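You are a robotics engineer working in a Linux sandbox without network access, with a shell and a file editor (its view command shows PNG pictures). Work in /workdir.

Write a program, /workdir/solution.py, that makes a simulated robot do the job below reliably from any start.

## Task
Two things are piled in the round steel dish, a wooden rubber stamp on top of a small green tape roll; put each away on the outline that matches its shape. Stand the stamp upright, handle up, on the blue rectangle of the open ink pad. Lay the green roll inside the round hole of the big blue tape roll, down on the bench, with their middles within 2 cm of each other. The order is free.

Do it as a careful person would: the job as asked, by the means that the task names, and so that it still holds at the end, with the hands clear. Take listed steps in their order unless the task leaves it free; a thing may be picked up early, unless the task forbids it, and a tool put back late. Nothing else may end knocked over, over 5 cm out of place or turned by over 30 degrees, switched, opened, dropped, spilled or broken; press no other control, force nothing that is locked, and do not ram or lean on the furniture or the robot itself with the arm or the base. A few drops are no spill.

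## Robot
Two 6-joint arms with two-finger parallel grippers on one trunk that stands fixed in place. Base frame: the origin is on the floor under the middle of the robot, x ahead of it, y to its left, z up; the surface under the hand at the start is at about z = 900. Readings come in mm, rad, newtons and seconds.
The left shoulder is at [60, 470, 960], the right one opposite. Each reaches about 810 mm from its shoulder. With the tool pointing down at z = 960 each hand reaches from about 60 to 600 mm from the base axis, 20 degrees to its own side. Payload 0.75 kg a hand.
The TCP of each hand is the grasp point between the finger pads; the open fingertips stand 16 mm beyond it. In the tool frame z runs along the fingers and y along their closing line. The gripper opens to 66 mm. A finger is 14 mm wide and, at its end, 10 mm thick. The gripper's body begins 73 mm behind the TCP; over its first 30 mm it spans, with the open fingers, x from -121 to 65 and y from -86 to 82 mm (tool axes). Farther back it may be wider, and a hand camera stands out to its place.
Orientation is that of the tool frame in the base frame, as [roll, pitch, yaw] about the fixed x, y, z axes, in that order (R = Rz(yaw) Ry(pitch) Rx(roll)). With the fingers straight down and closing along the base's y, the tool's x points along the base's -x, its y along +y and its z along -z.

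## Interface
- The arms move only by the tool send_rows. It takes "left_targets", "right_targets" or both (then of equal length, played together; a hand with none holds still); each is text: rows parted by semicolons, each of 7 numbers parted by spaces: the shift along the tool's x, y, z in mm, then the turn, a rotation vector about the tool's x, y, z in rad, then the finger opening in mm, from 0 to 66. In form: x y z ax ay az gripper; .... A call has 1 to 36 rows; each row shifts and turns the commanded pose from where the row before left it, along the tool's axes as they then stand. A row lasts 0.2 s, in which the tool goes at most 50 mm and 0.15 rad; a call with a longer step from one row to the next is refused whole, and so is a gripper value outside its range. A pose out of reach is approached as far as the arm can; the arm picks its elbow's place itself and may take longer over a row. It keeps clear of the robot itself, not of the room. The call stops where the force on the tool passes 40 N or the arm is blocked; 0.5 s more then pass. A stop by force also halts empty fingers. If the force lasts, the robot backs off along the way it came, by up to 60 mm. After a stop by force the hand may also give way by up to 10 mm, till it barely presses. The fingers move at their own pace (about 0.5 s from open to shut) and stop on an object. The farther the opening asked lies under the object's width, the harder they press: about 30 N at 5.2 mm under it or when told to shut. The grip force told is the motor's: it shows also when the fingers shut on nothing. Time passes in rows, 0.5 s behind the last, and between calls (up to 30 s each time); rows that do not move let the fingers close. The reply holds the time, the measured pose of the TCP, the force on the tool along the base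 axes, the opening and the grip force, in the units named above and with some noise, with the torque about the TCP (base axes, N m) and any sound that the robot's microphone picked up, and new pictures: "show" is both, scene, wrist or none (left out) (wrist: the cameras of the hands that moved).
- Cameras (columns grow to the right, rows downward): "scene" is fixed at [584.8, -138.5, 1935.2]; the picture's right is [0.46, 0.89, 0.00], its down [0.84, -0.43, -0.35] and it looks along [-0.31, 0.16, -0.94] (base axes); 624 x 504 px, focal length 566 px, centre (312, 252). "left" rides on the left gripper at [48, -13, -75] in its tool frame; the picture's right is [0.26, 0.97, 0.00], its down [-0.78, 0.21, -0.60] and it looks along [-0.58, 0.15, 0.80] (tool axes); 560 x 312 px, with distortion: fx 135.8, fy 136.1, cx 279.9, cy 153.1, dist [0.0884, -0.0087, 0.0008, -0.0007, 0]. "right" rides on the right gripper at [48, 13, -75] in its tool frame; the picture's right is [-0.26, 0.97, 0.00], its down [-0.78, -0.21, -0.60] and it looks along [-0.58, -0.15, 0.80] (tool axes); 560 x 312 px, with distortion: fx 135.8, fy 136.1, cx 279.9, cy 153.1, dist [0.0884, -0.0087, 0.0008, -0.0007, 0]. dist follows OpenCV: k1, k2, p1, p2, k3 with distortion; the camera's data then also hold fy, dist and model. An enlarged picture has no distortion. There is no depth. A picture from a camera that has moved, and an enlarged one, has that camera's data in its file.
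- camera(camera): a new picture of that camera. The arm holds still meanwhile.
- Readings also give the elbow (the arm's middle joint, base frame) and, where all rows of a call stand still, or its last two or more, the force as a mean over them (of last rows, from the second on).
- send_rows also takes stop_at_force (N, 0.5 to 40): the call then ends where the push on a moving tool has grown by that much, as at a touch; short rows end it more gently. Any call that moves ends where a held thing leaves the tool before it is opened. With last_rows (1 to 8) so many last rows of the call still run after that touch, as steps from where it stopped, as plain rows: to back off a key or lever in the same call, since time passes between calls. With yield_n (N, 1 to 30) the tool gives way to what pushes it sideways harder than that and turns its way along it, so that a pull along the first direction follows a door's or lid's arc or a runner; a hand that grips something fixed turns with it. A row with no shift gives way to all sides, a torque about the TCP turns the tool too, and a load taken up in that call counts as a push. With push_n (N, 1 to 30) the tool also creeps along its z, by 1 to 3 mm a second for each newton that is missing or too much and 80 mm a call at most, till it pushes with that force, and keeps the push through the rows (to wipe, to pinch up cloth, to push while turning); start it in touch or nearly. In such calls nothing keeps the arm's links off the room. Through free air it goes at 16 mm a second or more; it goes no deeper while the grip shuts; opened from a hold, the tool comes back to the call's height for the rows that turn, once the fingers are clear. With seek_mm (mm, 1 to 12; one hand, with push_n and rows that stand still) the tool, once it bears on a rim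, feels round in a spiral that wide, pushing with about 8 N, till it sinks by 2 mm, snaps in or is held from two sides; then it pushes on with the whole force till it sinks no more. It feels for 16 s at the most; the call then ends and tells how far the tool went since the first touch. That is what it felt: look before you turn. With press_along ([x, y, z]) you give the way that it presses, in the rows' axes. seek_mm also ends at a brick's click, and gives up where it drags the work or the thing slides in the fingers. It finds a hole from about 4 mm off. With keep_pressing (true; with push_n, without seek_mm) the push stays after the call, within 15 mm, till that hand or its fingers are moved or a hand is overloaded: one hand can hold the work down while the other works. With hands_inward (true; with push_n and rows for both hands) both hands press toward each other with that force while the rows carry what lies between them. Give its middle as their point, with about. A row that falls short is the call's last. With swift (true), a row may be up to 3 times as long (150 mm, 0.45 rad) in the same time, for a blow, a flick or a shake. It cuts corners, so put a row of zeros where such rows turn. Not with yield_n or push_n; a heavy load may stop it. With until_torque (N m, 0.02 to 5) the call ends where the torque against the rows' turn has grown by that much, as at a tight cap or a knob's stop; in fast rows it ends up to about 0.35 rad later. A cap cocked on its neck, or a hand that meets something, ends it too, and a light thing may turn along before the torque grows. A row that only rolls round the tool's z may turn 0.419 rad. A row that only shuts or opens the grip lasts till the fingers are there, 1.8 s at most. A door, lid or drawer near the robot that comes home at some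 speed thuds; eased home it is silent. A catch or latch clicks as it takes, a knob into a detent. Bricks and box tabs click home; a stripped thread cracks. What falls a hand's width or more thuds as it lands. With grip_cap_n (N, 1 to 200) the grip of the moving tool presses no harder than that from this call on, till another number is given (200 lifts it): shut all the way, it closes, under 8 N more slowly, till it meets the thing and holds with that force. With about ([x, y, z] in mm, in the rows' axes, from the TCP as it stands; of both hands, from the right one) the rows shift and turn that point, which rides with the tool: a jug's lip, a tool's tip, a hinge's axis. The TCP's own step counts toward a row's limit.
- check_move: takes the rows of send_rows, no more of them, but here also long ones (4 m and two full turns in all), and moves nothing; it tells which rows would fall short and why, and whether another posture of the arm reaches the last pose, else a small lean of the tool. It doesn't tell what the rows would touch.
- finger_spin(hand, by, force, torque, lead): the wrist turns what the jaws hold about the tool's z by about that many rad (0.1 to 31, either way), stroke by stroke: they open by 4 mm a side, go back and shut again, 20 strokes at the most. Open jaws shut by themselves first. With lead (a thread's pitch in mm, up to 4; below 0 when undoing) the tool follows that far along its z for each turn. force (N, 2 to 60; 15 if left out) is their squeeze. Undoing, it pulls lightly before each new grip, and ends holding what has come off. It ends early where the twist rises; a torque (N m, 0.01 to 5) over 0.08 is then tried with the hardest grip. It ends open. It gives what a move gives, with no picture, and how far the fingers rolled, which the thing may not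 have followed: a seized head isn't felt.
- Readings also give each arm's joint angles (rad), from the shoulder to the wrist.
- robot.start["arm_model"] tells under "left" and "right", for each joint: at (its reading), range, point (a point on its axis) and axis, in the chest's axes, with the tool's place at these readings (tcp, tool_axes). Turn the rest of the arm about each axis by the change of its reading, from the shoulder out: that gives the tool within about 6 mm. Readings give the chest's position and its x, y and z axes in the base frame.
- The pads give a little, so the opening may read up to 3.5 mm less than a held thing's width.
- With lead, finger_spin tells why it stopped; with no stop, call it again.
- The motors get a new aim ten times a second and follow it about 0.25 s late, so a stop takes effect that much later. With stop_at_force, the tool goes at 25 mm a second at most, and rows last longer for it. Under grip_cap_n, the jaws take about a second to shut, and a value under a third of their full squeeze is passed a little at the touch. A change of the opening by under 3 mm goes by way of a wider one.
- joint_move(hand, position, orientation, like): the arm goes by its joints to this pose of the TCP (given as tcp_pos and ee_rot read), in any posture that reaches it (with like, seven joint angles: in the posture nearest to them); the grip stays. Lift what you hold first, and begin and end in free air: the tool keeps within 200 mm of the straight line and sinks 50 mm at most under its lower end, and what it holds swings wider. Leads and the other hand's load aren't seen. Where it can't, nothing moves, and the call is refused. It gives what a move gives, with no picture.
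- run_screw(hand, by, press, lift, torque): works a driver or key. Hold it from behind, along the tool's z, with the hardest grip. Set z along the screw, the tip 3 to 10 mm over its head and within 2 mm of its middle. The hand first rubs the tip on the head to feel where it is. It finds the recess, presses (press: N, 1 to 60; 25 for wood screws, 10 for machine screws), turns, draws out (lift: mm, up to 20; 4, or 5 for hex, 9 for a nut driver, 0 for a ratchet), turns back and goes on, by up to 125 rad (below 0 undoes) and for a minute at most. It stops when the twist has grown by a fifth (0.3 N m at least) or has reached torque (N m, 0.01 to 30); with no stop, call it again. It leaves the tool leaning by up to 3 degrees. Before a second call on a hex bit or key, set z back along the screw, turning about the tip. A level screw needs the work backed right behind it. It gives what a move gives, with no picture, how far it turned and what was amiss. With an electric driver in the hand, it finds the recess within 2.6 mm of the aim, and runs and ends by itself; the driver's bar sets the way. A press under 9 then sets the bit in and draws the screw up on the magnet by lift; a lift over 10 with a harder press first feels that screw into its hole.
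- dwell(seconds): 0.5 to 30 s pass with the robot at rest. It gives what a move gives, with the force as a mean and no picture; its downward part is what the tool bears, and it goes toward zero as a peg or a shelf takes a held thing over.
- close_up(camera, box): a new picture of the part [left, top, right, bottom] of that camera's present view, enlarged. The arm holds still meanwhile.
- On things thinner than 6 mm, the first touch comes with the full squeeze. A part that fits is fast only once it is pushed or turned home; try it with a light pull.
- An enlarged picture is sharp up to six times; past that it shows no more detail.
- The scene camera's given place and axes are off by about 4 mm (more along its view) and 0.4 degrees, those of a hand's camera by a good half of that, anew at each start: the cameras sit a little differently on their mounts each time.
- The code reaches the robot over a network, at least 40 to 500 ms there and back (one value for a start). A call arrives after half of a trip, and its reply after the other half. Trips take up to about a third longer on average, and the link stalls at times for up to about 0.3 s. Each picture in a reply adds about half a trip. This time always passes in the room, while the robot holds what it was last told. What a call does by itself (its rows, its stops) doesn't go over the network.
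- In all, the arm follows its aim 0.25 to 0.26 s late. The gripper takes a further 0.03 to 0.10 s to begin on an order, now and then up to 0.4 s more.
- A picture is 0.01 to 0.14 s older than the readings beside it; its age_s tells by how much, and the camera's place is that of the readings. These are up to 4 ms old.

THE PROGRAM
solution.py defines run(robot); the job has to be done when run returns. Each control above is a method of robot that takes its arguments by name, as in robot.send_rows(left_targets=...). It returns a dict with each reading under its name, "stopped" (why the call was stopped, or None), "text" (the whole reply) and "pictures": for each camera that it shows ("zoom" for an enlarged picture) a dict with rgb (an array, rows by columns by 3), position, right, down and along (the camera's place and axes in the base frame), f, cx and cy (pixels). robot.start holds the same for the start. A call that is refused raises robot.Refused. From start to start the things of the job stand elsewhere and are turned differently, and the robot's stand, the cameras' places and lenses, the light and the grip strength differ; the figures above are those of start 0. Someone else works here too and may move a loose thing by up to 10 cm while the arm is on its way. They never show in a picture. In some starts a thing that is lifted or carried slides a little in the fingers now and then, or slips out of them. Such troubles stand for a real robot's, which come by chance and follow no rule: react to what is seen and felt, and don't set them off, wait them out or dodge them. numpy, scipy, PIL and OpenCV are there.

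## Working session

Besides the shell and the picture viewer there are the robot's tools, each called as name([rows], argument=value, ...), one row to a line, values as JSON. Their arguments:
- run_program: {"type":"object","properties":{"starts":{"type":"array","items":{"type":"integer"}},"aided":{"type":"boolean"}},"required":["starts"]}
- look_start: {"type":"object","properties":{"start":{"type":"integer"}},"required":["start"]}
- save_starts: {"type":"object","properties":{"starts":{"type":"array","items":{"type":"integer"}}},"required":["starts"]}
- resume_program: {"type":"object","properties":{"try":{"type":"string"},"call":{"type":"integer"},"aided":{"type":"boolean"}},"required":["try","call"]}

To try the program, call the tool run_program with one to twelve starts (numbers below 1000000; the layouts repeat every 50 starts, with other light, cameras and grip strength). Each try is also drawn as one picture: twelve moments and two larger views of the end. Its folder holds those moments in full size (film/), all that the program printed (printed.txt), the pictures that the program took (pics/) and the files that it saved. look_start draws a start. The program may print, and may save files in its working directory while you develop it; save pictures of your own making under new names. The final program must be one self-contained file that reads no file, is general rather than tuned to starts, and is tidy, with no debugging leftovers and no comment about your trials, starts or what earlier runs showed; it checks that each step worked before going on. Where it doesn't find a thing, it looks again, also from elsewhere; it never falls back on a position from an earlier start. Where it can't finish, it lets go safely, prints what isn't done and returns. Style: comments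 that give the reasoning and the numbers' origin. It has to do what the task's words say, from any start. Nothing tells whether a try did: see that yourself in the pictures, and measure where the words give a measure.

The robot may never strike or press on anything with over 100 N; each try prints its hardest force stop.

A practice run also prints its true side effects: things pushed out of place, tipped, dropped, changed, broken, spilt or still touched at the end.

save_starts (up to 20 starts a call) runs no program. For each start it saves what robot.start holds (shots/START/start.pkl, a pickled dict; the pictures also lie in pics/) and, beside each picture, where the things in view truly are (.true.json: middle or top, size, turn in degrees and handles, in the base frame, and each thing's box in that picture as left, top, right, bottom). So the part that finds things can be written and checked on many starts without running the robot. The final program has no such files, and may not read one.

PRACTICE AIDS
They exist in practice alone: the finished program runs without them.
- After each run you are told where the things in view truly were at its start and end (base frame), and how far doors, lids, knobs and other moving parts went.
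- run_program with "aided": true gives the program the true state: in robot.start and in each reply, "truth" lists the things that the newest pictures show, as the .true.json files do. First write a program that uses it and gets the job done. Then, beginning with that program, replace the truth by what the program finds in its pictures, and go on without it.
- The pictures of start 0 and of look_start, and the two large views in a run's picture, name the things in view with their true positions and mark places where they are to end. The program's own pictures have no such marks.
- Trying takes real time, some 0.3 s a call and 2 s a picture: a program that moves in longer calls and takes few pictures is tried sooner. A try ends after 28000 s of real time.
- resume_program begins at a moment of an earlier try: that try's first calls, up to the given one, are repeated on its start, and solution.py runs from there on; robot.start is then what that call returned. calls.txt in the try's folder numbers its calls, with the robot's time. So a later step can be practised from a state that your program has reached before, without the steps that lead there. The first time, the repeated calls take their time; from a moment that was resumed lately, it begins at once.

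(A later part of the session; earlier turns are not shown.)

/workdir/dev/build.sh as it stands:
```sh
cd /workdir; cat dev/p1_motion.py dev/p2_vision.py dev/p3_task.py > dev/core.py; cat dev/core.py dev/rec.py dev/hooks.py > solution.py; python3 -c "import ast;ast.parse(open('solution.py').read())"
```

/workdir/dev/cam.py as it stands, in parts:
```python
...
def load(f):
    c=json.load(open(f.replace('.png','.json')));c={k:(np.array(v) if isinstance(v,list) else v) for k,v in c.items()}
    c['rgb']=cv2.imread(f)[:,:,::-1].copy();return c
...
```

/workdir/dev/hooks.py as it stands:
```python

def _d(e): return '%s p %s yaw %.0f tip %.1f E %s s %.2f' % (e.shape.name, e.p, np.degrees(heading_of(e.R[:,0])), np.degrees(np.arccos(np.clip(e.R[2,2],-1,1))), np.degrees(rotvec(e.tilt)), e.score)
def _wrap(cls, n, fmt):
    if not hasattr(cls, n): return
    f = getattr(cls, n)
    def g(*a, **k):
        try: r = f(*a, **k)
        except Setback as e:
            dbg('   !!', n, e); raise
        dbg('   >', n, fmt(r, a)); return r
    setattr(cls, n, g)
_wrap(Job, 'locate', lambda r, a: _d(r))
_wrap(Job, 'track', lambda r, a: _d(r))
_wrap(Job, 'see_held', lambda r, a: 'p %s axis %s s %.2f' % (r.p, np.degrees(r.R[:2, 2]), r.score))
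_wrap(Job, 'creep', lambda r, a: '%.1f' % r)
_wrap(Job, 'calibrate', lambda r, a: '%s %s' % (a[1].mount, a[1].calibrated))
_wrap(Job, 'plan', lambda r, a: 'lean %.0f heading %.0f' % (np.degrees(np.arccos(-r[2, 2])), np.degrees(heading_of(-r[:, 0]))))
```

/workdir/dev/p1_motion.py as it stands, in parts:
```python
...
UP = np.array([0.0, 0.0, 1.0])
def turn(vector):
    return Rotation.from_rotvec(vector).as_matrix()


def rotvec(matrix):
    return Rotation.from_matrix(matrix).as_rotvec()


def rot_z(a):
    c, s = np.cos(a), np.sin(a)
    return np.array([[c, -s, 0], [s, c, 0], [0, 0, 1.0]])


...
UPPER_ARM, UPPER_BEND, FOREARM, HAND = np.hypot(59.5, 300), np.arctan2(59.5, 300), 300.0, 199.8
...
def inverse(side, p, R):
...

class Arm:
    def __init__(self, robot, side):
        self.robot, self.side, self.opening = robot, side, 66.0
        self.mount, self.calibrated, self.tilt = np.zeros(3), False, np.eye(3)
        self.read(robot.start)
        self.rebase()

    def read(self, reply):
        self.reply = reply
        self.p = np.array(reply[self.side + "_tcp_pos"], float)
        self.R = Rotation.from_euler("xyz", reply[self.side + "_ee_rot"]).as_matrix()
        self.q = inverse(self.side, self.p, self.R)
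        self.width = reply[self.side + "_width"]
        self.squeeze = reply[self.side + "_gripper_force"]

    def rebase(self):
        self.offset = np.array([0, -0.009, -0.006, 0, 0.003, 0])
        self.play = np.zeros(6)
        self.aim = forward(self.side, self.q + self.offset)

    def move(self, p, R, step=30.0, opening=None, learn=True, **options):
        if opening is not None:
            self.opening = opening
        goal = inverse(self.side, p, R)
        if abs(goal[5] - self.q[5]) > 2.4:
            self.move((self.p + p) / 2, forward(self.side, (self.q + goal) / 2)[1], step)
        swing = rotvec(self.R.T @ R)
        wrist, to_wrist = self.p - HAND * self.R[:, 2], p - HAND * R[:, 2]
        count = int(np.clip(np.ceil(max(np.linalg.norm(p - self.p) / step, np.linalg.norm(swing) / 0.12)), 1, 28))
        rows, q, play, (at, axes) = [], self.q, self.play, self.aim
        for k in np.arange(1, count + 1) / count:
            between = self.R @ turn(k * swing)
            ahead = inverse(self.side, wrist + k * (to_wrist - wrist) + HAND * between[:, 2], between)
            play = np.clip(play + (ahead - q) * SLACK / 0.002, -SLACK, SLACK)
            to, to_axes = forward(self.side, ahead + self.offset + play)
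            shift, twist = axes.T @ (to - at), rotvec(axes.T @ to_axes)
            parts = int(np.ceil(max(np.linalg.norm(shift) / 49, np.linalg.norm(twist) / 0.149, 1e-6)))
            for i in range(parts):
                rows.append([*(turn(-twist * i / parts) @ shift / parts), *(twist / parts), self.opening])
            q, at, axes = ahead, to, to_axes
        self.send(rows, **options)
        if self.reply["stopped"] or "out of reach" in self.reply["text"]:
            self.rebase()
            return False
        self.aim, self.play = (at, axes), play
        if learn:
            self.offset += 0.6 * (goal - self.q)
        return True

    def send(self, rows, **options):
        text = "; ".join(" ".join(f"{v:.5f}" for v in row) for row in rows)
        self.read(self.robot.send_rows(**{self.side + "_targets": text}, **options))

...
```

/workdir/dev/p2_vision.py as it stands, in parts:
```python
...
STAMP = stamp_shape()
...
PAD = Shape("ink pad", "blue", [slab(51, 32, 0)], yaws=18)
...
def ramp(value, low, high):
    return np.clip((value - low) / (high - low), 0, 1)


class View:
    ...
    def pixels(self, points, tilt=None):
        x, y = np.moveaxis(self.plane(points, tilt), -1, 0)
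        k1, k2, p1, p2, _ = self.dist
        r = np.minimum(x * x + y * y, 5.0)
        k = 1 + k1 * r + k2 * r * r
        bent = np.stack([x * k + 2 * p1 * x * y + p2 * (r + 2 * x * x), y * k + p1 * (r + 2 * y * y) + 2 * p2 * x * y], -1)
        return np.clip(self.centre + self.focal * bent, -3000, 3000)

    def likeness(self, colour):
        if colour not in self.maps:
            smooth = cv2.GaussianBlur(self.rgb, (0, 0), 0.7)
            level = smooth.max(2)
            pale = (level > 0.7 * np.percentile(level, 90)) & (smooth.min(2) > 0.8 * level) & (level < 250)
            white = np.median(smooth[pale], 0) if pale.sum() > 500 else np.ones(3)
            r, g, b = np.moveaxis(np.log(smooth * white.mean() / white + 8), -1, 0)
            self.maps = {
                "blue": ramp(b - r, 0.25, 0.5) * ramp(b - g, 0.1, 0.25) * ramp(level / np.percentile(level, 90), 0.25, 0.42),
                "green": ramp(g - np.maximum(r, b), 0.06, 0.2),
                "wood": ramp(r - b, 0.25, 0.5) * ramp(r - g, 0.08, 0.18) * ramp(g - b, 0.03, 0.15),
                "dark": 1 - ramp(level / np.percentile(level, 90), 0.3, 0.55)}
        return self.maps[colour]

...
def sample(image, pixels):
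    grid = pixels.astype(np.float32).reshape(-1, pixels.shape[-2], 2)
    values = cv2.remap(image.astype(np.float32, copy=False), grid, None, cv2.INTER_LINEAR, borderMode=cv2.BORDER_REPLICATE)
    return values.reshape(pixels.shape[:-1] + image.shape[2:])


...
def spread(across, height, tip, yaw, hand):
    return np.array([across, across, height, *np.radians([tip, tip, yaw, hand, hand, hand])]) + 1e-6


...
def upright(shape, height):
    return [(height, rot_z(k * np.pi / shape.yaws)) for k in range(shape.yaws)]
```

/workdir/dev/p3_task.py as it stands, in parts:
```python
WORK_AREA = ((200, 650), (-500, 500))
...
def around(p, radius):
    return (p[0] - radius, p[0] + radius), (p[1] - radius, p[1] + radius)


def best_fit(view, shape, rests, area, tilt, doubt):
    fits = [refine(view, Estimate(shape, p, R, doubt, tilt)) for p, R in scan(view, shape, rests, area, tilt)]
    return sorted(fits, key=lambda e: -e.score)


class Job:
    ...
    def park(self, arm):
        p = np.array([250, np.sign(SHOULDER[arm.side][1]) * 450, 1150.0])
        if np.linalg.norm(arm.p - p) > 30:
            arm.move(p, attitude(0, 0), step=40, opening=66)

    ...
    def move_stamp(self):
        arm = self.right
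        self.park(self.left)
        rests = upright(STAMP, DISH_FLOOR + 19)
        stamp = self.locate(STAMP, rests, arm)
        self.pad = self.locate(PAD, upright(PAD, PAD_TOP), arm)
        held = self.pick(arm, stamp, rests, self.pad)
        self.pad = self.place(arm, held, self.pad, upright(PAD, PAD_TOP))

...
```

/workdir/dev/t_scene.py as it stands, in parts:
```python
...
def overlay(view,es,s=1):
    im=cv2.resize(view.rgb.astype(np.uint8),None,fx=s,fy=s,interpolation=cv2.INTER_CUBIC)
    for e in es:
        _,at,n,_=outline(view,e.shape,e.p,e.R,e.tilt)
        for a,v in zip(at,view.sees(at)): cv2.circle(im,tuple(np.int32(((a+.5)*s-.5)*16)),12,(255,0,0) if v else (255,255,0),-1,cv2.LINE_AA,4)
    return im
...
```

```bash
cd /workdir; python3 - <<'E'
import re
s=open('dev/p1_motion.py').read()
old=s[s.index("        if abs(goal[5] - self.q[5]) > 2.4:"):s.index("            play = np.clip(play")]
new='''        rows, q, play, (at, axes) = [], self.q, self.play, self.aim
        for pose in path(self.side, self.p, self.R, p, R, step):
            ahead = inverse(self.side, *pose)
'''
s=s.replace(old,new)
s=s.replace('''class Arm:''','''def path(side, p0, R0, p1, R1, step):
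    change = inverse(side, p1, R1) - inverse(side, p0, R0)
    yaw = change[0] - change[5]
    rest = rotvec(R0.T @ rot_z(-yaw) @ R1)
    wrist0, wrist1 = p0 - HAND * R0[:, 2], p1 - HAND * R1[:, 2]
    swing = np.linalg.norm(yaw * UP + R0 @ rest)
    count = int(np.clip(np.ceil(max(np.linalg.norm(p1 - p0) / step, swing / 0.12)), 1, 30))
    for k in np.arange(1, count + 1) / count:
        R = rot_z(k * yaw) @ R0 @ turn(k * rest)
        yield wrist0 + k * (wrist1 - wrist0) + HAND * R[:, 2], R


class Arm:''')
s=s.replace('''        self.send(rows, **options)
        if self.reply["stopped"] or "out of reach" in self.reply["text"]:
            self.rebase()
            return False
''','''        for first in range(0, len(rows), 36):
            self.send(rows[first:first + 36], **options)
            if self.reply["stopped"] or "out of reach" in self.reply["text"]:
                self.rebase()
                return False
''')
open('dev/p1_motion.py','w').write(s)
s=open('dev/p2_vision.py').read()
s=s.replace('''                "dark": 1 -''','''                "pale": ramp(level / np.percentile(level, 90), 0.5, 0.65) * ramp(smooth.min(2) / (level + 1), 0.65, 0.75),
                "dark": 1 -''')
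open('dev/p2_vision.py','w').write(s)
E
cat > dev/t_pale.py <<'E'
exec(open('/workdir/dev/t_scene.py').read().split("if __name__")[0])
ring=np.array([[x,y,-14.] for x in (-68,68) for y in np.linspace(-25,25,6)]+[[x,y,-14.] for y in(-50,50) for x in np.linspace(-45,45,6)])
for s in range(40):
    d=pickle.load(open(f'/workdir/shots/{s}/start.pkl','rb'));T=json.load(open(f'/workdir/shots/{s}/pics/000_scene.true.json'))['things']
    v=View(d['pictures']['scene']);t=[x for x in T if x['name']=='ink pad' and 'top' in x][0]
    es=best_fit(v,PAD,upright(PAD,914),WORK_AREA,None,spread(10,2,1,20,0))
    o=[]
    for e in es:
        pale=sample(v.likeness('pale'),v.pixels(e.p+ring@e.R.T)).mean()
        o.append(('T' if np.linalg.norm(e.p-t['top'])<25 else 'f')+' %.2f/%.2f'%(e.score,pale))
    print(s,' '.join(o))
E
sh dev/build.sh; python3 dev/t_pale.py
```

```text
0 T 0.75/0.75 T 0.75/0.75 T 0.72/0.75 f 0.37/0.58 T 0.35/0.50
1 T 0.81/0.76 T 0.80/0.76 T 0.76/0.76 T 0.76/0.76 f 0.38/0.42
2 T 0.70/0.75 f 0.43/0.12 f 0.42/0.26 f 0.42/0.26 f 0.39/0.14
3 T 0.71/0.75 f 0.49/0.25 f 0.49/0.25 f 0.43/0.21 f 0.36/0.33
4 T 0.84/0.75 f 0.40/0.38 T 0.33/0.50 f 0.32/0.25 f 0.18/0.50
5 T 0.49/0.34 T 0.40/0.35 f 0.39/0.21 T 0.34/0.28 f 0.34/0.24
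6 T 0.81/0.50 T 0.46/0.33 T 0.46/0.33 T 0.34/0.54 f 0.24/0.86
7 T 0.81/0.77 f 0.37/0.55 f 0.36/0.55 f 0.36/0.55 T 0.36/0.40
8 T 0.90/0.67 T 0.90/0.67 T 0.19/0.53 f 0.08/0.50 f 0.08/0.50
9 T 0.85/0.75 f 0.68/0.27 f 0.68/0.25 f 0.60/0.25 f 0.60/0.25
10 T 0.51/0.56 T 0.37/0.37 T 0.36/0.37 f 0.32/0.66 f 0.31/0.25
11 T 0.55/0.71 T 0.55/0.71 f 0.42/0.25 f 0.40/0.26 f 0.34/0.14
12 T 0.90/0.80 T 0.90/0.81 f 0.39/0.17 f 0.35/0.00 f 0.30/0.00
13 T 0.65/0.50 T 0.65/0.50 T 0.65/0.50 f 0.39/0.21 f 0.37/0.50
14 T 0.69/0.75 T 0.69/0.75 T 0.68/0.75 T 0.68/0.75 f 0.43/0.38
15 T 0.92/0.67 T 0.91/0.67 f 0.43/0.29 f 0.43/0.29 f 0.20/0.84
16 T 0.70/0.25 f 0.23/0.59 f 0.23/0.78 f 0.23/0.77 f 0.22/0.68
17 T 0.66/0.50 f 0.44/0.19 f 0.42/0.29 f 0.37/0.38 f 0.31/0.17
18 T 0.66/0.48 T 0.64/0.47 T 0.64/0.47 f 0.42/0.42 T 0.38/0.70
19 T 0.78/0.75 T 0.78/0.75 T 0.78/0.75 f 0.35/0.58 f 0.33/0.58
20 f 0.70/0.25 f 0.67/0.25 T 0.62/0.75 f 0.59/0.25 f 0.54/0.25
21 T 0.88/0.75 T 0.88/0.75 T 0.88/0.75 f 0.48/0.25 f 0.38/0.25
22 T 0.70/0.75 T 0.69/0.75 f 0.44/0.26 T 0.38/0.55 f 0.36/0.51
23 T 0.76/0.75 T 0.76/0.75 f 0.37/0.58 T 0.36/0.50 f 0.36/0.55
24 T 0.78/0.75 T 0.71/0.72 T 0.71/0.72 f 0.38/0.25 f 0.32/0.29
25 T 0.79/0.75 f 0.46/0.33 f 0.28/0.29 f 0.28/0.33 f 0.27/0.33
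26 T 0.75/0.75 f 0.73/0.15 f 0.66/0.25 f 0.66/0.25 f 0.64/0.25
27 T 0.61/0.60 T 0.61/0.60 f 0.46/0.42 f 0.39/0.25 f 0.34/0.25
28 T 0.71/0.75 T 0.71/0.74 T 0.70/0.74 T 0.31/0.45 f 0.21/0.47
29 T 0.69/0.35 T 0.69/0.35 f 0.29/0.00 f 0.21/0.70 f 0.19/0.55
30 T 0.67/0.75 T 0.66/0.75 T 0.66/0.75 f 0.30/0.57 f 0.25/0.62
31 T 0.70/0.75 T 0.70/0.75 T 0.70/0.75 T 0.32/0.58 T 0.19/0.58
32 T 0.82/0.75 f 0.35/0.25 f 0.35/0.50 f 0.34/0.25 T 0.22/0.54
33 T 0.82/0.55 T 0.82/0.55 T 0.79/0.53 f 0.38/0.25 f 0.38/0.54
34 T 0.65/0.81 T 0.65/0.81 T 0.64/0.81 T 0.62/0.81 T 0.22/0.65
35 T 0.68/0.50 T 0.54/0.54 f 0.44/0.30 f 0.37/0.50 f 0.30/0.50
36 T 0.93/0.33 T 0.65/0.33 f 0.40/0.35 f 0.39/0.33 f 0.37/0.54
37 T 0.64/0.58 f 0.28/0.37 f 0.23/0.38 T 0.21/0.50 f 0.19/0.54
38 T 0.89/0.75 T 0.89/0.75 f 0.36/0.25 T 0.35/0.58 f 0.20/0.58
39 T 0.80/0.75 T 0.80/0.75 T 0.80/0.75 T 0.80/0.75 f 0.37/0.00
```

```bash
cd /workdir; python3 - <<'E'
s=open('dev/p3_task.py').read()
s=s.replace('''    return sorted(fits, key=lambda e: -e.score)
''','''    if shape is PAD and area is WORK_AREA:
        ring = np.array([[x, y, -14.] for x in (-68, 68) for y in np.linspace(-25, 25, 6)] + [[x, y, -14.] for y in (-50, 50) for x in np.linspace(-45, 45, 6)])
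        for e in fits:
            e.score *= 0.4 + 0.6 * ramp(sample(view.likeness("pale"), view.pixels(e.p + ring @ e.R.T, e.tilt)).mean(), 0.28, 0.45)
    return sorted(fits, key=lambda e: -e.score)
''')
s=s.replace('''        self.park(self.left)
        rests = upright(STAMP''','''        self.park(self.left)
        self.park(self.right)
        rests = upright(STAMP''')
open('dev/p3_task.py','w').write(s)
E
sh dev/build.sh
```

```text
(no output)
```

run_program(starts=[20,1,2,3,4,5,7,8], aided=true)

```text
start 20: the program ran to its end; ended at 89 s after 53 calls; force stops 0; side effects: none; picture: runs/009_start20/film.png
truly, at the start (base frame, mm): rubber stamp middle [460.0, 50.0, 965.0], turned -90.0 degrees; ink pad top [431.0, -261.0, 914.0], turned 70.0 degrees; insulating tape middle [460.0, 50.0, 916.0], turned -90.0 degrees; white front bench middle [640.0, 235.0, 885.0], turned -90.0 degrees; steel sample dish middle [460.0, 50.0, 925.0], turned -90.0 degrees; ink pad middle [397.0, -248.0, 908.0], turned 70.0 degrees; cup lid middle [610.0, -205.0, 1004.0], turned -85.0 degrees; masking tape middle [557.0, 398.0, 912.0], turned -90.0 degrees; plastic cup middle [610.0, -205.0, 953.0], turned -85.0 degrees; plastic cup middle [605.0, -300.0, 953.0], turned -65.0 degrees; plastic cup middle [685.0, 270.0, 953.0], turned -105.0 degrees
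truly, at the end (base frame, mm): rubber stamp middle [432.0, -261.0, 953.0], turned -111.0 degrees; insulating tape middle [556.0, 399.0, 909.0], turned -35.0 degrees; white front bench middle [640.0, 235.0, 885.0], turned -90.0 degrees; ink pad middle [397.0, -248.0, 908.0], turned 70.0 degrees; masking tape middle [557.0, 398.0, 912.0], turned -90.0 degrees; plastic cup middle [605.0, -300.0, 953.0], turned -65.0 degrees
truly, parts that move: yellow reset key slides from 0 (shut) to 3 (open) mm: -0 at the start, -0 to -0 on the way, -0 at the end; green belt on key slides from 0 (shut) to 3 (open) mm: -0 at the start, -0 to -0 on the way, -0 at the end; blue find part key slides from 0 (shut) to 3 (open) mm: -0 at the start, -0 to -0 on the way, -0 at the end; red belt off key slides from 0 (shut) to 3 (open) mm: -0 at the start, -0 to -0 on the way, -0 at the end; black forward key slides from 0 (shut) to 3 (open) mm: -0 at the start, -0 to -0 on the way, -0 at the end; white back key slides from 0 (shut) to 3 (open) mm: -0 at the start, -0 to -0 on the way, -0 at the end; red main switch turns from -90 (shut) to 0 (open) degrees: 0 at the start, 0 to 0 on the way, 0 at the end; feed handwheel turns from 0 (shut) to 360 (open) degrees: -0 at the start, -0 to -0 on the way, -0 at the end

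start 1: the program ran to its end; ended at 79 s after 54 calls; force stops 0; side effects: none; picture: runs/009_start1/film.png
truly, at the start (base frame, mm): rubber stamp middle [413.0, 50.0, 965.0], turned -90.0 degrees; ink pad top [382.0, -113.0, 914.0], turned 170.0 degrees; insulating tape middle [413.0, 50.0, 916.0], turned -90.0 degrees; white front bench middle [590.0, 235.0, 885.0], turned -90.0 degrees; masking tape middle [337.0, 361.0, 912.0], turned -90.0 degrees; steel sample dish middle [413.0, 50.0, 925.0], turned -90.0 degrees; plastic cup middle [555.0, -300.0, 953.0], turned -65.0 degrees; plastic cup middle [638.0, 270.0, 953.0], turned -105.0 degrees; cup lid middle [560.0, -205.0, 1004.0], turned -85.0 degrees; green test key middle [630.0, 450.0, 947.0], slid to -0.0 (shut 0.0, open 3.0); ink pad middle [376.0, -149.0, 908.0], turned 170.0 degrees
truly, at the end (base frame, mm): rubber stamp middle [387.0, -108.0, 953.0], turned 170.0 degrees; ink pad top [382.0, -113.0, 914.0], turned 170.0 degrees; insulating tape middle [339.0, 354.0, 909.0], turned -46.0 degrees; white front bench middle [590.0, 235.0, 885.0], turned -90.0 degrees; masking tape middle [337.0, 361.0, 912.0], turned -90.0 degrees; plastic cup middle [555.0, -300.0, 953.0], turned -65.0 degrees; ink pad middle [376.0, -149.0, 908.0], turned 170.0 degrees; green test key middle [630.0, 450.0, 947.0], slid to -0.0 (shut 0.0, open 3.0)
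truly, parts that move: green test key slides from 0 (shut) to 3 (open) mm: -0 at the start, -0 to -0 on the way, -0 at the end; yellow reset key slides from 0 (shut) to 3 (open) mm: -0 at the start, -0 to -0 on the way, -0 at the end; green belt on key slides from 0 (shut) to 3 (open) mm: -0 at the start, -0 to -0 on the way, -0 at the end; blue find part key slides from 0 (shut) to 3 (open) mm: -0 at the start, -0 to -0 on the way, -0 at the end; red belt off key slides from 0 (shut) to 3 (open) mm: -0 at the start, -0 to -0 on the way, -0 at the end; black forward key slides from 0 (shut) to 3 (open) mm: -0 at the start, -0 to -0 on the way, -0 at the end; white back key slides from 0 (shut) to 3 (open) mm: -0 at the start, -0 to -0 on the way, -0 at the end; red main switch turns from -90 (shut) to 0 (open) degrees: 0 at the start, 0 to 0 on the way, 0 at the end

start 2: the program ran to its end; ended at 82 s after 53 calls; force stops 0; side effects: none; picture: runs/009_start2/film.png
truly, at the start (base frame, mm): rubber stamp middle [396.0, 0.0, 965.0], turned -90.0 degrees; ink pad top [437.0, -361.0, 914.0], turned -26.0 degrees; insulating tape middle [396.0, 0.0, 916.0], turned -90.0 degrees; white front bench middle [690.0, 185.0, 885.0], turned -90.0 degrees; steel sample dish middle [396.0, 0.0, 925.0], turned -90.0 degrees; masking tape middle [413.0, 356.0, 912.0], turned -90.0 degrees; ink pad middle [453.0, -328.0, 908.0], turned -26.0 degrees; plastic cup middle [621.0, 220.0, 953.0], turned -105.0 degrees; cup lid middle [660.0, -255.0, 1004.0], turned -85.0 degrees
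truly, at the end (base frame, mm): rubber stamp middle [440.0, -358.0, 953.0], turned 154.0 degrees; ink pad top [437.0, -361.0, 914.0], turned -26.0 degrees; insulating tape middle [414.0, 351.0, 909.0], turned -44.0 degrees; white front bench middle [690.0, 185.0, 885.0], turned -90.0 degrees; masking tape middle [413.0, 356.0, 912.0], turned -90.0 degrees; ink pad middle [453.0, -328.0, 908.0], turned -26.0 degrees
truly, parts that move: yellow reset key slides from 0 (shut) to 3 (open) mm: -0 at the start, -0 to -0 on the way, -0 at the end; blue find part key slides from 0 (shut) to 3 (open) mm: -0 at the start, -0 to -0 on the way, -0 at the end; green belt on key slides from 0 (shut) to 3 (open) mm: -0 at the start, -0 to -0 on the way, -0 at the end; black forward key slides from 0 (shut) to 3 (open) mm: -0 at the start, -0 to -0 on the way, -0 at the end; white back key slides from 0 (shut) to 3 (open) mm: -0 at the start, -0 to -0 on the way, -0 at the end; feed handwheel turns from 0 (shut) to 360 (open) degrees: -0 at the start, -0 to -0 on the way, -0 at the end; red belt off key slides from 0 (shut) to 3 (open) mm: -0 at the start, -0 to -0 on the way, -0 at the end; green test key slides from 0 (shut) to 3 (open) mm: -0 at the start, -0 to -0 on the way, -0 at the end

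start 3: the program ran to its end; ended at 84 s after 53 calls; force stops 0; side effects: none; picture: runs/009_start3/film.png
truly, at the start (base frame, mm): rubber stamp middle [410.0, -36.0, 965.0], turned -90.0 degrees; ink pad top [399.0, -351.0, 914.0], turned 163.0 degrees; insulating tape middle [410.0, -36.0, 916.0], turned -90.0 degrees; white front bench middle [640.0, 185.0, 885.0], turned -90.0 degrees; steel sample dish middle [410.0, -36.0, 925.0], turned -90.0 degrees; masking tape middle [338.0, 313.0, 912.0], turned -90.0 degrees; ink pad middle [388.0, -386.0, 908.0], turned 163.0 degrees; cup lid middle [610.0, -255.0, 1004.0], turned -85.0 degrees; plastic cup middle [610.0, -255.0, 953.0], turned -85.0 degrees; plastic cup middle [635.0, 184.0, 953.0], turned -105.0 degrees
truly, at the end (base frame, mm): rubber stamp middle [401.0, -346.0, 953.0], turned 163.0 degrees; ink pad top [399.0, -351.0, 914.0], turned 163.0 degrees; insulating tape middle [337.0, 312.0, 909.0], turned -39.0 degrees; white front bench middle [640.0, 185.0, 885.0], turned -90.0 degrees; masking tape middle [338.0, 313.0, 912.0], turned -90.0 degrees; ink pad middle [388.0, -386.0, 908.0], turned 163.0 degrees; plastic cup middle [605.0, -350.0, 953.0], turned -65.0 degrees; cup lid middle [610.0, -255.0, 1004.0], turned -85.0 degrees
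truly, parts that move: yellow reset key slides from 0 (shut) to 3 (open) mm: -0 at the start, -0 to -0 on the way, -0 at the end; blue find part key slides from 0 (shut) to 3 (open) mm: -0 at the start, -0 to -0 on the way, -0 at the end; black forward key slides from 0 (shut) to 3 (open) mm: -0 at the start, -0 to -0 on the way, -0 at the end; white back key slides from 0 (shut) to 3 (open) mm: -0 at the start, -0 to -0 on the way, -0 at the end; feed handwheel turns from 0 (shut) to 360 (open) degrees: -0 at the start, -0 to -0 on the way, -0 at the end; red main switch turns from -90 (shut) to 0 (open) degrees: 0 at the start, 0 to 0 on the way, 0 at the end; red belt off key slides from 0 (shut) to 3 (open) mm: -0 at the start, -0 to -0 on the way, -0 at the end; green belt on key slides from 0 (shut) to 3 (open) mm: -0 at the start, -0 to -0 on the way, -0 at the end

start 4: the program ran to its end; ended at 105 s after 52 calls; force stops 0; side effects: none; picture: runs/009_start4/film.png
truly, at the start (base frame, mm): rubber stamp middle [360.0, -43.0, 965.0], turned -90.0 degrees; ink pad top [372.0, -232.0, 914.0], turned -154.0 degrees; insulating tape middle [360.0, -43.0, 916.0], turned -90.0 degrees; white front bench middle [590.0, 185.0, 885.0], turned -90.0 degrees; steel sample dish middle [360.0, -43.0, 925.0], turned -90.0 degrees; masking tape middle [367.0, 224.0, 912.0], turned -90.0 degrees; ink pad middle [388.0, -264.0, 908.0], turned -154.0 degrees; cup lid middle [560.0, -255.0, 1004.0], turned -85.0 degrees; plastic cup middle [585.0, 177.0, 953.0], turned -105.0 degrees; plastic cup middle [560.0, -255.0, 953.0], turned -85.0 degrees; plastic cup middle [555.0, -350.0, 953.0], turned -65.0 degrees
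truly, at the end (base frame, mm): rubber stamp middle [373.0, -230.0, 953.0], turned -154.0 degrees; ink pad top [372.0, -232.0, 914.0], turned -154.0 degrees; insulating tape middle [367.0, 223.0, 909.0], turned -50.0 degrees; white front bench middle [590.0, 185.0, 885.0], turned -90.0 degrees; ink pad middle [388.0, -264.0, 908.0], turned -154.0 degrees; masking tape middle [367.0, 224.0, 912.0], turned -90.0 degrees; plastic cup middle [555.0, -350.0, 953.0], turned -65.0 degrees; cup lid middle [560.0, -255.0, 1004.0], turned -85.0 degrees; plastic cup middle [560.0, -255.0, 953.0], turned -85.0 degrees
truly, parts that move: green test key slides from 0 (shut) to 3 (open) mm: -0 at the start, -0 to -0 on the way, -0 at the end; yellow reset key slides from 0 (shut) to 3 (open) mm: -0 at the start, -0 to -0 on the way, -0 at the end; green belt on key slides from 0 (shut) to 3 (open) mm: -0 at the start, -0 to -0 on the way, -0 at the end; blue find part key slides from 0 (shut) to 3 (open) mm: -0 at the start, -0 to -0 on the way, -0 at the end; red belt off key slides from 0 (shut) to 3 (open) mm: -0 at the start, -0 to -0 on the way, -0 at the end; black forward key slides from 0 (shut) to 3 (open) mm: -0 at the start, -0 to -0 on the way, -0 at the end; feed handwheel turns from 0 (shut) to 360 (open) degrees: -0 at the start, -0 to -0 on the way, -0 at the end; red emergency stop button slides from 0 (shut) to 6 (open) mm: 0 at the start, 0 to 0 on the way, 0 at the end

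start 5: the program ran to its end; ended at 87 s after 52 calls; force stops 0; side effects: none; picture: runs/009_start5/film.png
truly, at the start (base frame, mm): rubber stamp middle [360.0, -57.0, 965.0], turned -90.0 degrees; ink pad top [276.0, -357.0, 914.0], turned -7.0 degrees; insulating tape middle [360.0, -57.0, 916.0], turned -90.0 degrees; white front bench middle [590.0, 185.0, 885.0], turned -90.0 degrees; steel sample dish middle [360.0, -57.0, 925.0], turned -90.0 degrees; ink pad middle [280.0, -321.0, 908.0], turned -7.0 degrees; cup lid middle [560.0, -255.0, 1004.0], turned -85.0 degrees; masking tape middle [427.0, 250.0, 912.0], turned -90.0 degrees; plastic cup middle [560.0, -255.0, 953.0], turned -85.0 degrees; plastic cup middle [555.0, -350.0, 953.0], turned -65.0 degrees; plastic cup middle [585.0, 163.0, 953.0], turned -105.0 degrees
truly, at the end (base frame, mm): rubber stamp middle [277.0, -354.0, 953.0], turned 173.0 degrees; ink pad top [276.0, -357.0, 914.0], turned -7.0 degrees; insulating tape middle [430.0, 246.0, 909.0], turned -49.0 degrees; white front bench middle [590.0, 185.0, 885.0], turned -90.0 degrees; ink pad middle [280.0, -321.0, 908.0], turned -7.0 degrees; masking tape middle [427.0, 250.0, 912.0], turned -90.0 degrees; plastic cup middle [555.0, -350.0, 953.0], turned -65.0 degrees; cup lid middle [560.0, -255.0, 1004.0], turned -85.0 degrees; plastic cup middle [560.0, -255.0, 953.0], turned -85.0 degrees; green test key middle [630.0, 400.0, 947.0], slid to -0.0 (shut 0.0, open 3.0)
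truly, parts that move: green test key slides from 0 (shut) to 3 (open) mm: -0 at the start, -0 to -0 on the way, -0 at the end; yellow reset key slides from 0 (shut) to 3 (open) mm: -0 at the start, -0 to -0 on the way, -0 at the end; green belt on key slides from 0 (shut) to 3 (open) mm: -0 at the start, -0 to -0 on the way, -0 at the end; blue find part key slides from 0 (shut) to 3 (open) mm: -0 at the start, -0 to -0 on the way, -0 at the end; red belt off key slides from 0 (shut) to 3 (open) mm: -0 at the start, -0 to -0 on the way, -0 at the end; black forward key slides from 0 (shut) to 3 (open) mm: -0 at the start, -0 to -0 on the way, -0 at the end; feed handwheel turns from 0 (shut) to 360 (open) degrees: -0 at the start, -0 to -0 on the way, -0 at the end; white back key slides from 0 (shut) to 3 (open) mm: -0 at the start, -0 to -0 on the way, -0 at the end

start 7: the program ran to its end; ended at 65 s after 35 calls; force stops 0; side effects: none; picture: runs/009_start7/film.png
truly, at the start (base frame, mm): rubber stamp middle [307.0, -50.0, 965.0], turned -90.0 degrees; ink pad top [287.0, -330.0, 914.0], turned -118.0 degrees; insulating tape middle [307.0, -50.0, 916.0], turned -90.0 degrees; white front bench middle [590.0, 135.0, 885.0], turned -90.0 degrees; steel sample dish middle [307.0, -50.0, 925.0], turned -90.0 degrees; ink pad middle [319.0, -347.0, 908.0], turned -118.0 degrees; cup lid middle [560.0, -305.0, 1004.0], turned -85.0 degrees; plastic cup middle [560.0, -305.0, 953.0], turned -85.0 degrees; plastic cup middle [555.0, -400.0, 953.0], turned -65.0 degrees; kitchen scale tare button middle [544.0, 675.0, 919.0], slid to -0.0 (shut 0.0, open 2.0); masking tape middle [322.0, 143.0, 912.0], turned -90.0 degrees; green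 test key middle [630.0, 350.0, 947.0], slid to -0.0 (shut 0.0, open 3.0); plastic cup middle [532.0, 170.0, 953.0], turned -105.0 degrees; tester ram middle [730.0, 410.0, 1164.0], slid to 0.0 (shut 0.0, open 58.0); top drawer middle [385.0, 637.0, 766.0], slid to 0.0 (shut 0.0, open 360.0); cracked cup middle [617.0, 250.0, 953.0], turned -85.0 degrees
truly, at the end (base frame, mm): rubber stamp middle [288.0, -326.0, 953.0], turned -118.0 degrees; ink pad top [287.0, -330.0, 914.0], turned -118.0 degrees; insulating tape middle [307.0, -50.0, 916.0], turned -90.0 degrees; white front bench middle [590.0, 135.0, 885.0], turned -90.0 degrees; steel sample dish middle [307.0, -50.0, 925.0], turned -90.0 degrees; masking tape middle [322.0, 143.0, 912.0], turned -90.0 degrees; ink pad middle [319.0, -347.0, 908.0], turned -118.0 degrees; plastic cup middle [532.0, 170.0, 953.0], turned -105.0 degrees; plastic cup middle [560.0, -305.0, 953.0], turned -85.0 degrees; cup lid middle [560.0, -305.0, 1004.0], turned -85.0 degrees; plastic cup middle [555.0, -400.0, 953.0], turned -65.0 degrees; blue find part key middle [712.0, -15.0, 952.0], slid to -0.0 (shut 0.0, open 3.0); yellow reset key middle [712.0, -65.0, 952.0], slid to -0.0 (shut 0.0, open 3.0); black forward key middle [712.0, 35.0, 952.0], slid to -0.0 (shut 0.0, open 3.0); cracked cup middle [617.0, 250.0, 953.0], turned -85.0 degrees; white back key middle [712.0, 85.0, 952.0], slid to -0.0 (shut 0.0, open 3.0)
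truly, parts that move: kitchen scale tare button slides from 0 (shut) to 2 (open) mm: -0 at the start, -0 to -0 on the way, -0 at the end; green test key slides from 0 (shut) to 3 (open) mm: -0 at the start, -0 to -0 on the way, -0 at the end; tester ram slides from 0 (shut) to 58 (open) mm: 0 at the start, 0 to 0 on the way, 0 at the end; top drawer slides from 0 (shut) to 360 (open) mm: 0 at the start, 0 to 0 on the way, 0 at the end; yellow reset key slides from 0 (shut) to 3 (open) mm: -0 at the start, -0 to -0 on the way, -0 at the end; blue find part key slides from 0 (shut) to 3 (open) mm: -0 at the start, -0 to -0 on the way, -0 at the end; black forward key slides from 0 (shut) to 3 (open) mm: -0 at the start, -0 to -0 on the way, -0 at the end; green belt on key slides from 0 (shut) to 3 (open) mm: -0 at the start, -0 to -0 on the way, -0 at the end
the fingers missed the roll's hole

start 8: the program ran to its end; ended at 104 s after 53 calls; force stops 0; side effects: none; picture: runs/009_start8/film.png
truly, at the start (base frame, mm): rubber stamp middle [329.0, -50.0, 965.0], turned -90.0 degrees; ink pad top [268.0, -358.0, 914.0], turned -46.0 degrees; insulating tape middle [329.0, -50.0, 916.0], turned -90.0 degrees; white front bench middle [590.0, 135.0, 885.0], turned -90.0 degrees; steel sample dish middle [329.0, -50.0, 925.0], turned -90.0 degrees; ink pad middle [294.0, -333.0, 908.0], turned -46.0 degrees; cup lid middle [560.0, -305.0, 1004.0], turned -85.0 degrees; plastic cup middle [560.0, -305.0, 953.0], turned -85.0 degrees; plastic cup middle [555.0, -400.0, 953.0], turned -65.0 degrees; masking tape middle [340.0, 160.0, 912.0], turned -90.0 degrees; kitchen scale tare button middle [544.0, 675.0, 919.0], slid to -0.0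 (shut 0.0, open 2.0); green test key middle [630.0, 350.0, 947.0], slid to -0.0 (shut 0.0, open 3.0); tester ram middle [730.0, 410.0, 1164.0], slid to 0.0 (shut 0.0, open 58.0); top drawer middle [385.0, 637.0, 766.0], slid to 0.0 (shut 0.0, open 360.0); plastic cup middle [554.0, 170.0, 953.0], turned -105.0 degrees
truly, at the end (base frame, mm): rubber stamp middle [266.0, -357.0, 953.0], turned -45.0 degrees; ink pad top [268.0, -358.0, 914.0], turned -46.0 degrees; insulating tape middle [341.0, 159.0, 909.0], turned -58.0 degrees; white front bench middle [590.0, 135.0, 885.0], turned -90.0 degrees; ink pad middle [294.0, -333.0, 908.0], turned -46.0 degrees; plastic cup middle [555.0, -400.0, 953.0], turned -65.0 degrees; cup lid middle [560.0, -305.0, 1004.0], turned -85.0 degrees; masking tape middle [340.0, 160.0, 912.0], turned -90.0 degrees; plastic cup middle [560.0, -305.0, 953.0], turned -85.0 degrees; green test key middle [630.0, 350.0, 947.0], slid to -0.0 (shut 0.0, open 3.0)
truly, parts that move: kitchen scale tare button slides from 0 (shut) to 2 (open) mm: -0 at the start, -0 to -0 on the way, -0 at the end; green test key slides from 0 (shut) to 3 (open) mm: -0 at the start, -0 to -0 on the way, -0 at the end; tester ram slides from 0 (shut) to 58 (open) mm: 0 at the start, 0 to 0 on the way, 0 at the end; top drawer slides from 0 (shut) to 360 (open) mm: 0 at the start, 0 to 0 on the way, 0 at the end; yellow reset key slides from 0 (shut) to 3 (open) mm: -0 at the start, -0 to -0 on the way, -0 at the end; blue find part key slides from 0 (shut) to 3 (open) mm: -0 at the start, -0 to -0 on the way, -0 at the end; black forward key slides from 0 (shut) to 3 (open) mm: -0 at the start, -0 to -0 on the way, -0 at the end; green belt on key slides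 from 0 (shut) to 3 (open) mm: -0 at the start, -0 to -0 on the way, -0 at the end
```

```bash
cd /workdir; cut -c1-150 runs/009_start7/dev.txt | tail -24; ls runs/009_start7/pics | grep png | tr '\n' ' '; for s in 20 1 2 3 4 5 8; do echo == $s; grep -E "creep|see_held|track" runs/009_start$s/dev.txt | sed 's/   > //' | awk '{printf "%s %s; ", $1, $NF} END{print ""}'; done
```

```text
      TRUE rubber stamp [288.0, -326.0, 953.0] -118.0 0
#20 r t 41.2 rows 4 p [291.6, -334.8, 1003.1] F [ 0  2 -7] w 56.6 0.1 
#21 r t 42.6 rows 2 p [289.8, -341.3, 1062.4] F [ 1  1 -7] w 66.1 0.1 
#22 r t 44.8 rows 5 p [250.8, -450.5, 1152.8] F [ 1  1 -6] w 66.1 0.0 
#23 camera {'camera': 'scene'}
   > locate green roll p [318.2 -48.2 907.2] yaw 0 tip 0.1 E [0. 0. 0.] s 0.95
#24 camera {'camera': 'scene'}
   > locate blue roll p [332.8 145.8 901.2] yaw -2 tip 0.5 E [-0.  0. -0.] s 0.92
   > plan lean 13 heading -64
#25 l t 52.0 rows 17 p [306.7, -21.1, 1041.4] F [-11  23 -12] w 66.1 0.1 
   > track green roll p [313.2 -48.1 906.1] yaw 2 tip 0.1 E [ 0.3  1.  -0. ] s 0.89
#26 l t 53.8 rows 2 p [308.7, -33.3, 990.6] F [ 3 -4  6] w 66.1 0.0 
   > track green roll p [309.1 -49.3 906.4] yaw 3 tip 0.2 E [ 0.   2.8 -0.4] s 0.87
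#27 l t 55.3 rows 1 p [305.6, -40.4, 962.8] F [ 2 -3  6] w 66.1 0.0 
   > track green roll p [307.5 -50.2 906. ] yaw 2 tip 0.3 E [ 0.2  3.3 -0.5] s 0.89
#28 l t 57.2 rows 1 p [305.4, -40.4, 960.0] F [ 3 -5  6] w 0.0 25.7 
#29 l t 58.5 rows 2 p [304.3, -45.6, 946.6] F [ 2 -5  6] w 0.0 25.6 
#30 l t 59.7 rows 1 p [306.9, -46.1, 938.6] F [ 1 -4  5] w 0.0 25.6 
#31 l t 60.9 rows 1 p [306.7, -46.3, 932.6] F [-3  4  2] w 0.0 25.8 
#32 l t 62.0 rows 1 p [307.4, -48.2, 932.3] F [  3 -10   6] w 0.0 25.9 
   > creep -5.0
#33 l t 63.8 rows 4 p [307.3, -40.6, 964.7] F [-1  1 -8] w 0.0 25.6 
#34 camera {'camera': 'scene'}
#35 camera {'camera': 'scene'}
000_left.png 000_right.png 000_scene.png 003_scene.png 004_scene.png 005_right.png 007_right.png 014_right.png 015_right.png 017_right.png 025_right.png 028_scene.png 029_scene.png 030_left.png 032_left.png 033_left.png 042_scene.png 043_scene.png == 20
track 0.66; track 0.65; track 0.67; creep -2.2; see_held 0.64; see_held 0.62; track 0.98; see_held 0.64; track 0.90; creep -1.3; track 0.89; track 0.90; track 0.90; creep -1.6; see_held 0.90; see_held 0.88; track 0.99; see_held 0.94; track 0.99; creep -0.0; 
== 1
track 0.67; track 0.66; creep 0.3; see_held 0.66; see_held 0.56; track 0.99; see_held 0.55; track 0.99; see_held 0.66; track 0.98; see_held 0.68; track 0.97; creep -4.0; track 0.95; track 0.93; track 0.92; creep -0.3; see_held 0.92; see_held 0.90; track 0.99; see_held 0.93; track 0.97; creep 0.2; 
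== 2
track 0.74; track 0.75; creep 0.3; see_held 0.62; see_held 0.70; track 0.95; see_held 0.73; track 0.98; see_held 0.72; track 1.00; creep -3.2; track 0.91; track 0.93; track 0.92; creep 0.0; see_held 0.89; see_held 0.86; track 0.98; see_held 0.86; track 0.98; creep -1.1; 
== 3
track 0.75; track 0.69; creep -0.9; see_held 0.62; see_held 0.68; track 0.95; see_held 0.69; track 0.96; see_held 0.70; track 0.96; creep -3.0; track 0.80; track 0.73; track 0.73; creep -0.8; see_held 0.94; see_held 0.88; track 0.97; see_held 0.90; track 0.91; see_held 0.94; track 0.94; creep -0.2; 
== 4
track 0.77; track 0.85; creep -1.1; see_held 0.79; see_held 0.88; track 0.95; see_held 0.78; track 0.99; see_held 0.79; track 0.99; creep -4.5; track 0.88; track 0.89; track 0.89; creep 2.6; see_held 0.85; see_held 0.83; track 0.98; see_held 0.80; track 0.95; creep -2.2; 
== 5
track 0.76; track 0.78; creep 0.2; see_held 0.74; see_held 0.77; track 0.97; see_held 0.75; track 0.99; creep -4.0; track 0.88; track 0.89; track 0.86; creep -1.2; see_held 0.90; see_held 0.96; track 0.98; see_held 0.94; track 0.99; creep -1.2; 
== 8
track 0.79; track 0.82; creep -0.9; see_held 0.75; see_held 0.78; track 0.96; see_held 0.79; track 0.99; see_held 0.75; track 0.99; creep -4.5; track 0.88; track 0.92; track 0.93; creep -1.9; see_held 0.99; see_held 0.97; track 0.98; see_held 0.97; track 0.98; creep -1.0; 
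```

```bash
cd /workdir; cat dev/shapefit.py; cat > dev/t_ov.py <<'E'
exec(open('/workdir/dev/t_scene.py').read().split("if __name__")[0])
class FA:
    def __init__(s,side,reply,mount):
        s.side=side;Arm.read(s,reply);s.mount=mount
def load(run):
    L=pickle.load(open(f'/workdir/runs/{run}/log.pkl','rb'))
    class Rb: start=L[0][2]
    j=Job(Rb);return L,j
if __name__=='__main__':
  ims=[]
  for run in ['009_start1','009_start4','009_start20']:
    L,j=load(run);n=0
    for i,(c,k,o) in enumerate(L):
        if c=='send_rows' and 'right' in (o.get('pictures') or {}):
            n+=1
            if n not in(2,4): continue
            a=FA('right',o,j.right.mount);v=View(o['pictures']['right'],a)
            t=[x for x in o['truth'] if x['name']=='rubber stamp'][0]
            e=best_fit(v,STAMP,upright(STAMP,t['centre'][2]-39),around(t['centre'],25),None,spread(15,10,1,20,4))[0]
            print(run,i,e.score)
            im=overlay(v,[e],4);c=np.int32(v.pixels(e.p+[0,0,45],e.tilt)*4);c=np.clip(c,200,[2240-200,1248-200])
            ims.append(im[c[1]-200:c[1]+200,c[0]-200:c[0]+200])
  cv2.imwrite('/workdir/dev/m.png',np.vstack([np.hstack(ims[0::2]),np.hstack(ims[1::2])])[...,::-1])
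E
python3 dev/t_ov.py
```

```text
from t_scene import *
from scipy.spatial import cKDTree
def edges(v,e):
    _,at,n,sc=outline(v,e.shape,e.p,e.R,e.tilt,spacing=1.5)
    f,w=find_edges(v,e.shape.colour,at,n,max(3,np.ceil(2.5*np.median(sc))))
    k=w>.7
    return (at+f[:,None]*n)[k],np.median(sc)
def dist(v,sh,pose,E):
    _,at,n,_=outline(v,sh,*pose,spacing=.7)
    i=cKDTree(at).query(E)[1]
    return ((E-at[i])*n[i]).sum(1)
def shapefit(make,x,items,sig,iters=4):
    # items: (view, prior estimate, extra, cover)
    x=np.array(x,float);x0=x.copy();n=len(x)
    for it in range(iters):
        H=np.diag(1/np.square(sig));g=-H@(x-x0);rs=[];es=[]
        for v,pr,ex,cover in items:
            sh=make(x,ex);pr.shape=sh;e=refine(v,pr);es.append(e);E,sc=edges(v,e)
            if len(E)<15: continue
            pose=(e.p,e.R,e.tilt);r=dist(v,sh,pose,E);rs.append(np.median(np.abs(r)))
            Js=np.array([(dist(v,make(x+.2*np.eye(n)[i],ex),pose,E)-r)/.2 for i in range(n)]).T
            pb=np.array([.1]*3+[.001]*6)
            Jp=np.array([(dist(v,sh,e.shifted(pb*np.eye(9)[i]),E)-r)/pb[i] for i in range(9)]).T
            w=1/(1+(r/(.5+.4*sc))**2)**2/(.3+.15*sc)**2*min(1,60/len(E));w[np.abs(Js).max(1)>6*sc]=0;w[np.abs(Jp[:,:3]).max(1)>6*sc]=0
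            d=np.r_[e.p-pr.p,rotvec(e.R@pr.R.T),rotvec(e.tilt@pr.tilt.T)];F=np.linalg.inv(pr.cov)
            A=np.linalg.inv(Jp.T@(w[:,None]*Jp)+F);B=Js.T@(w[:,None]*Jp)
            H=H+Js.T@(w[:,None]*Js)-B@A@B.T;g=g-Js.T@(w*r)+B@A@(Jp.T@(w*r)+F@d)
        x=x+np.linalg.solve(H,g);print(np.round(x,2).tolist(),'res %.3f'%np.mean(rs))
    return x,es
if __name__=='__main__':
    from t_fing import V
    def make(x,w):
        f=np.array([[s*half+x[6],x[5]+th+w/2,z] for s in(-1,1) for half,th,z in((x[0],0,x[2]),(x[0],x[1],x[2]),(x[3],0,-24),(x[3],x[4],-24))])
        return Shape('f','dark',[f+[x[7],0,0],f*[-1,-1,1]+[x[7],0,0]])
    items=[(v,Estimate(None,p,R,spread(2.3,3,.25,.25,0)),w,None) for s,h,v,p,R,w in V]
    x,es=shapefit(make,(3.0,2.0,17.0,12.0,17.0,0.0,0,0),items,[3,3,3,5,5,.3,.5,2])
    D=np.array([v[4].T@(e.p-v[3]) for v,e in zip(V,es)])
    print(D[::2].mean(0),D[1::2].mean(0),D.std(0),np.abs(D).max(0),np.sort([e.score for e in es]).round(2)[[0,1,2,5,40,-1]].tolist())
009_start1 6 0.7005386352539062
009_start1 13 0.5773111366363893
009_start4 6 0.8019218444824219
009_start4 13 0.8775292089429952
009_start20 6 0.6531738580441943
009_start20 13 0.6365991505709562
```

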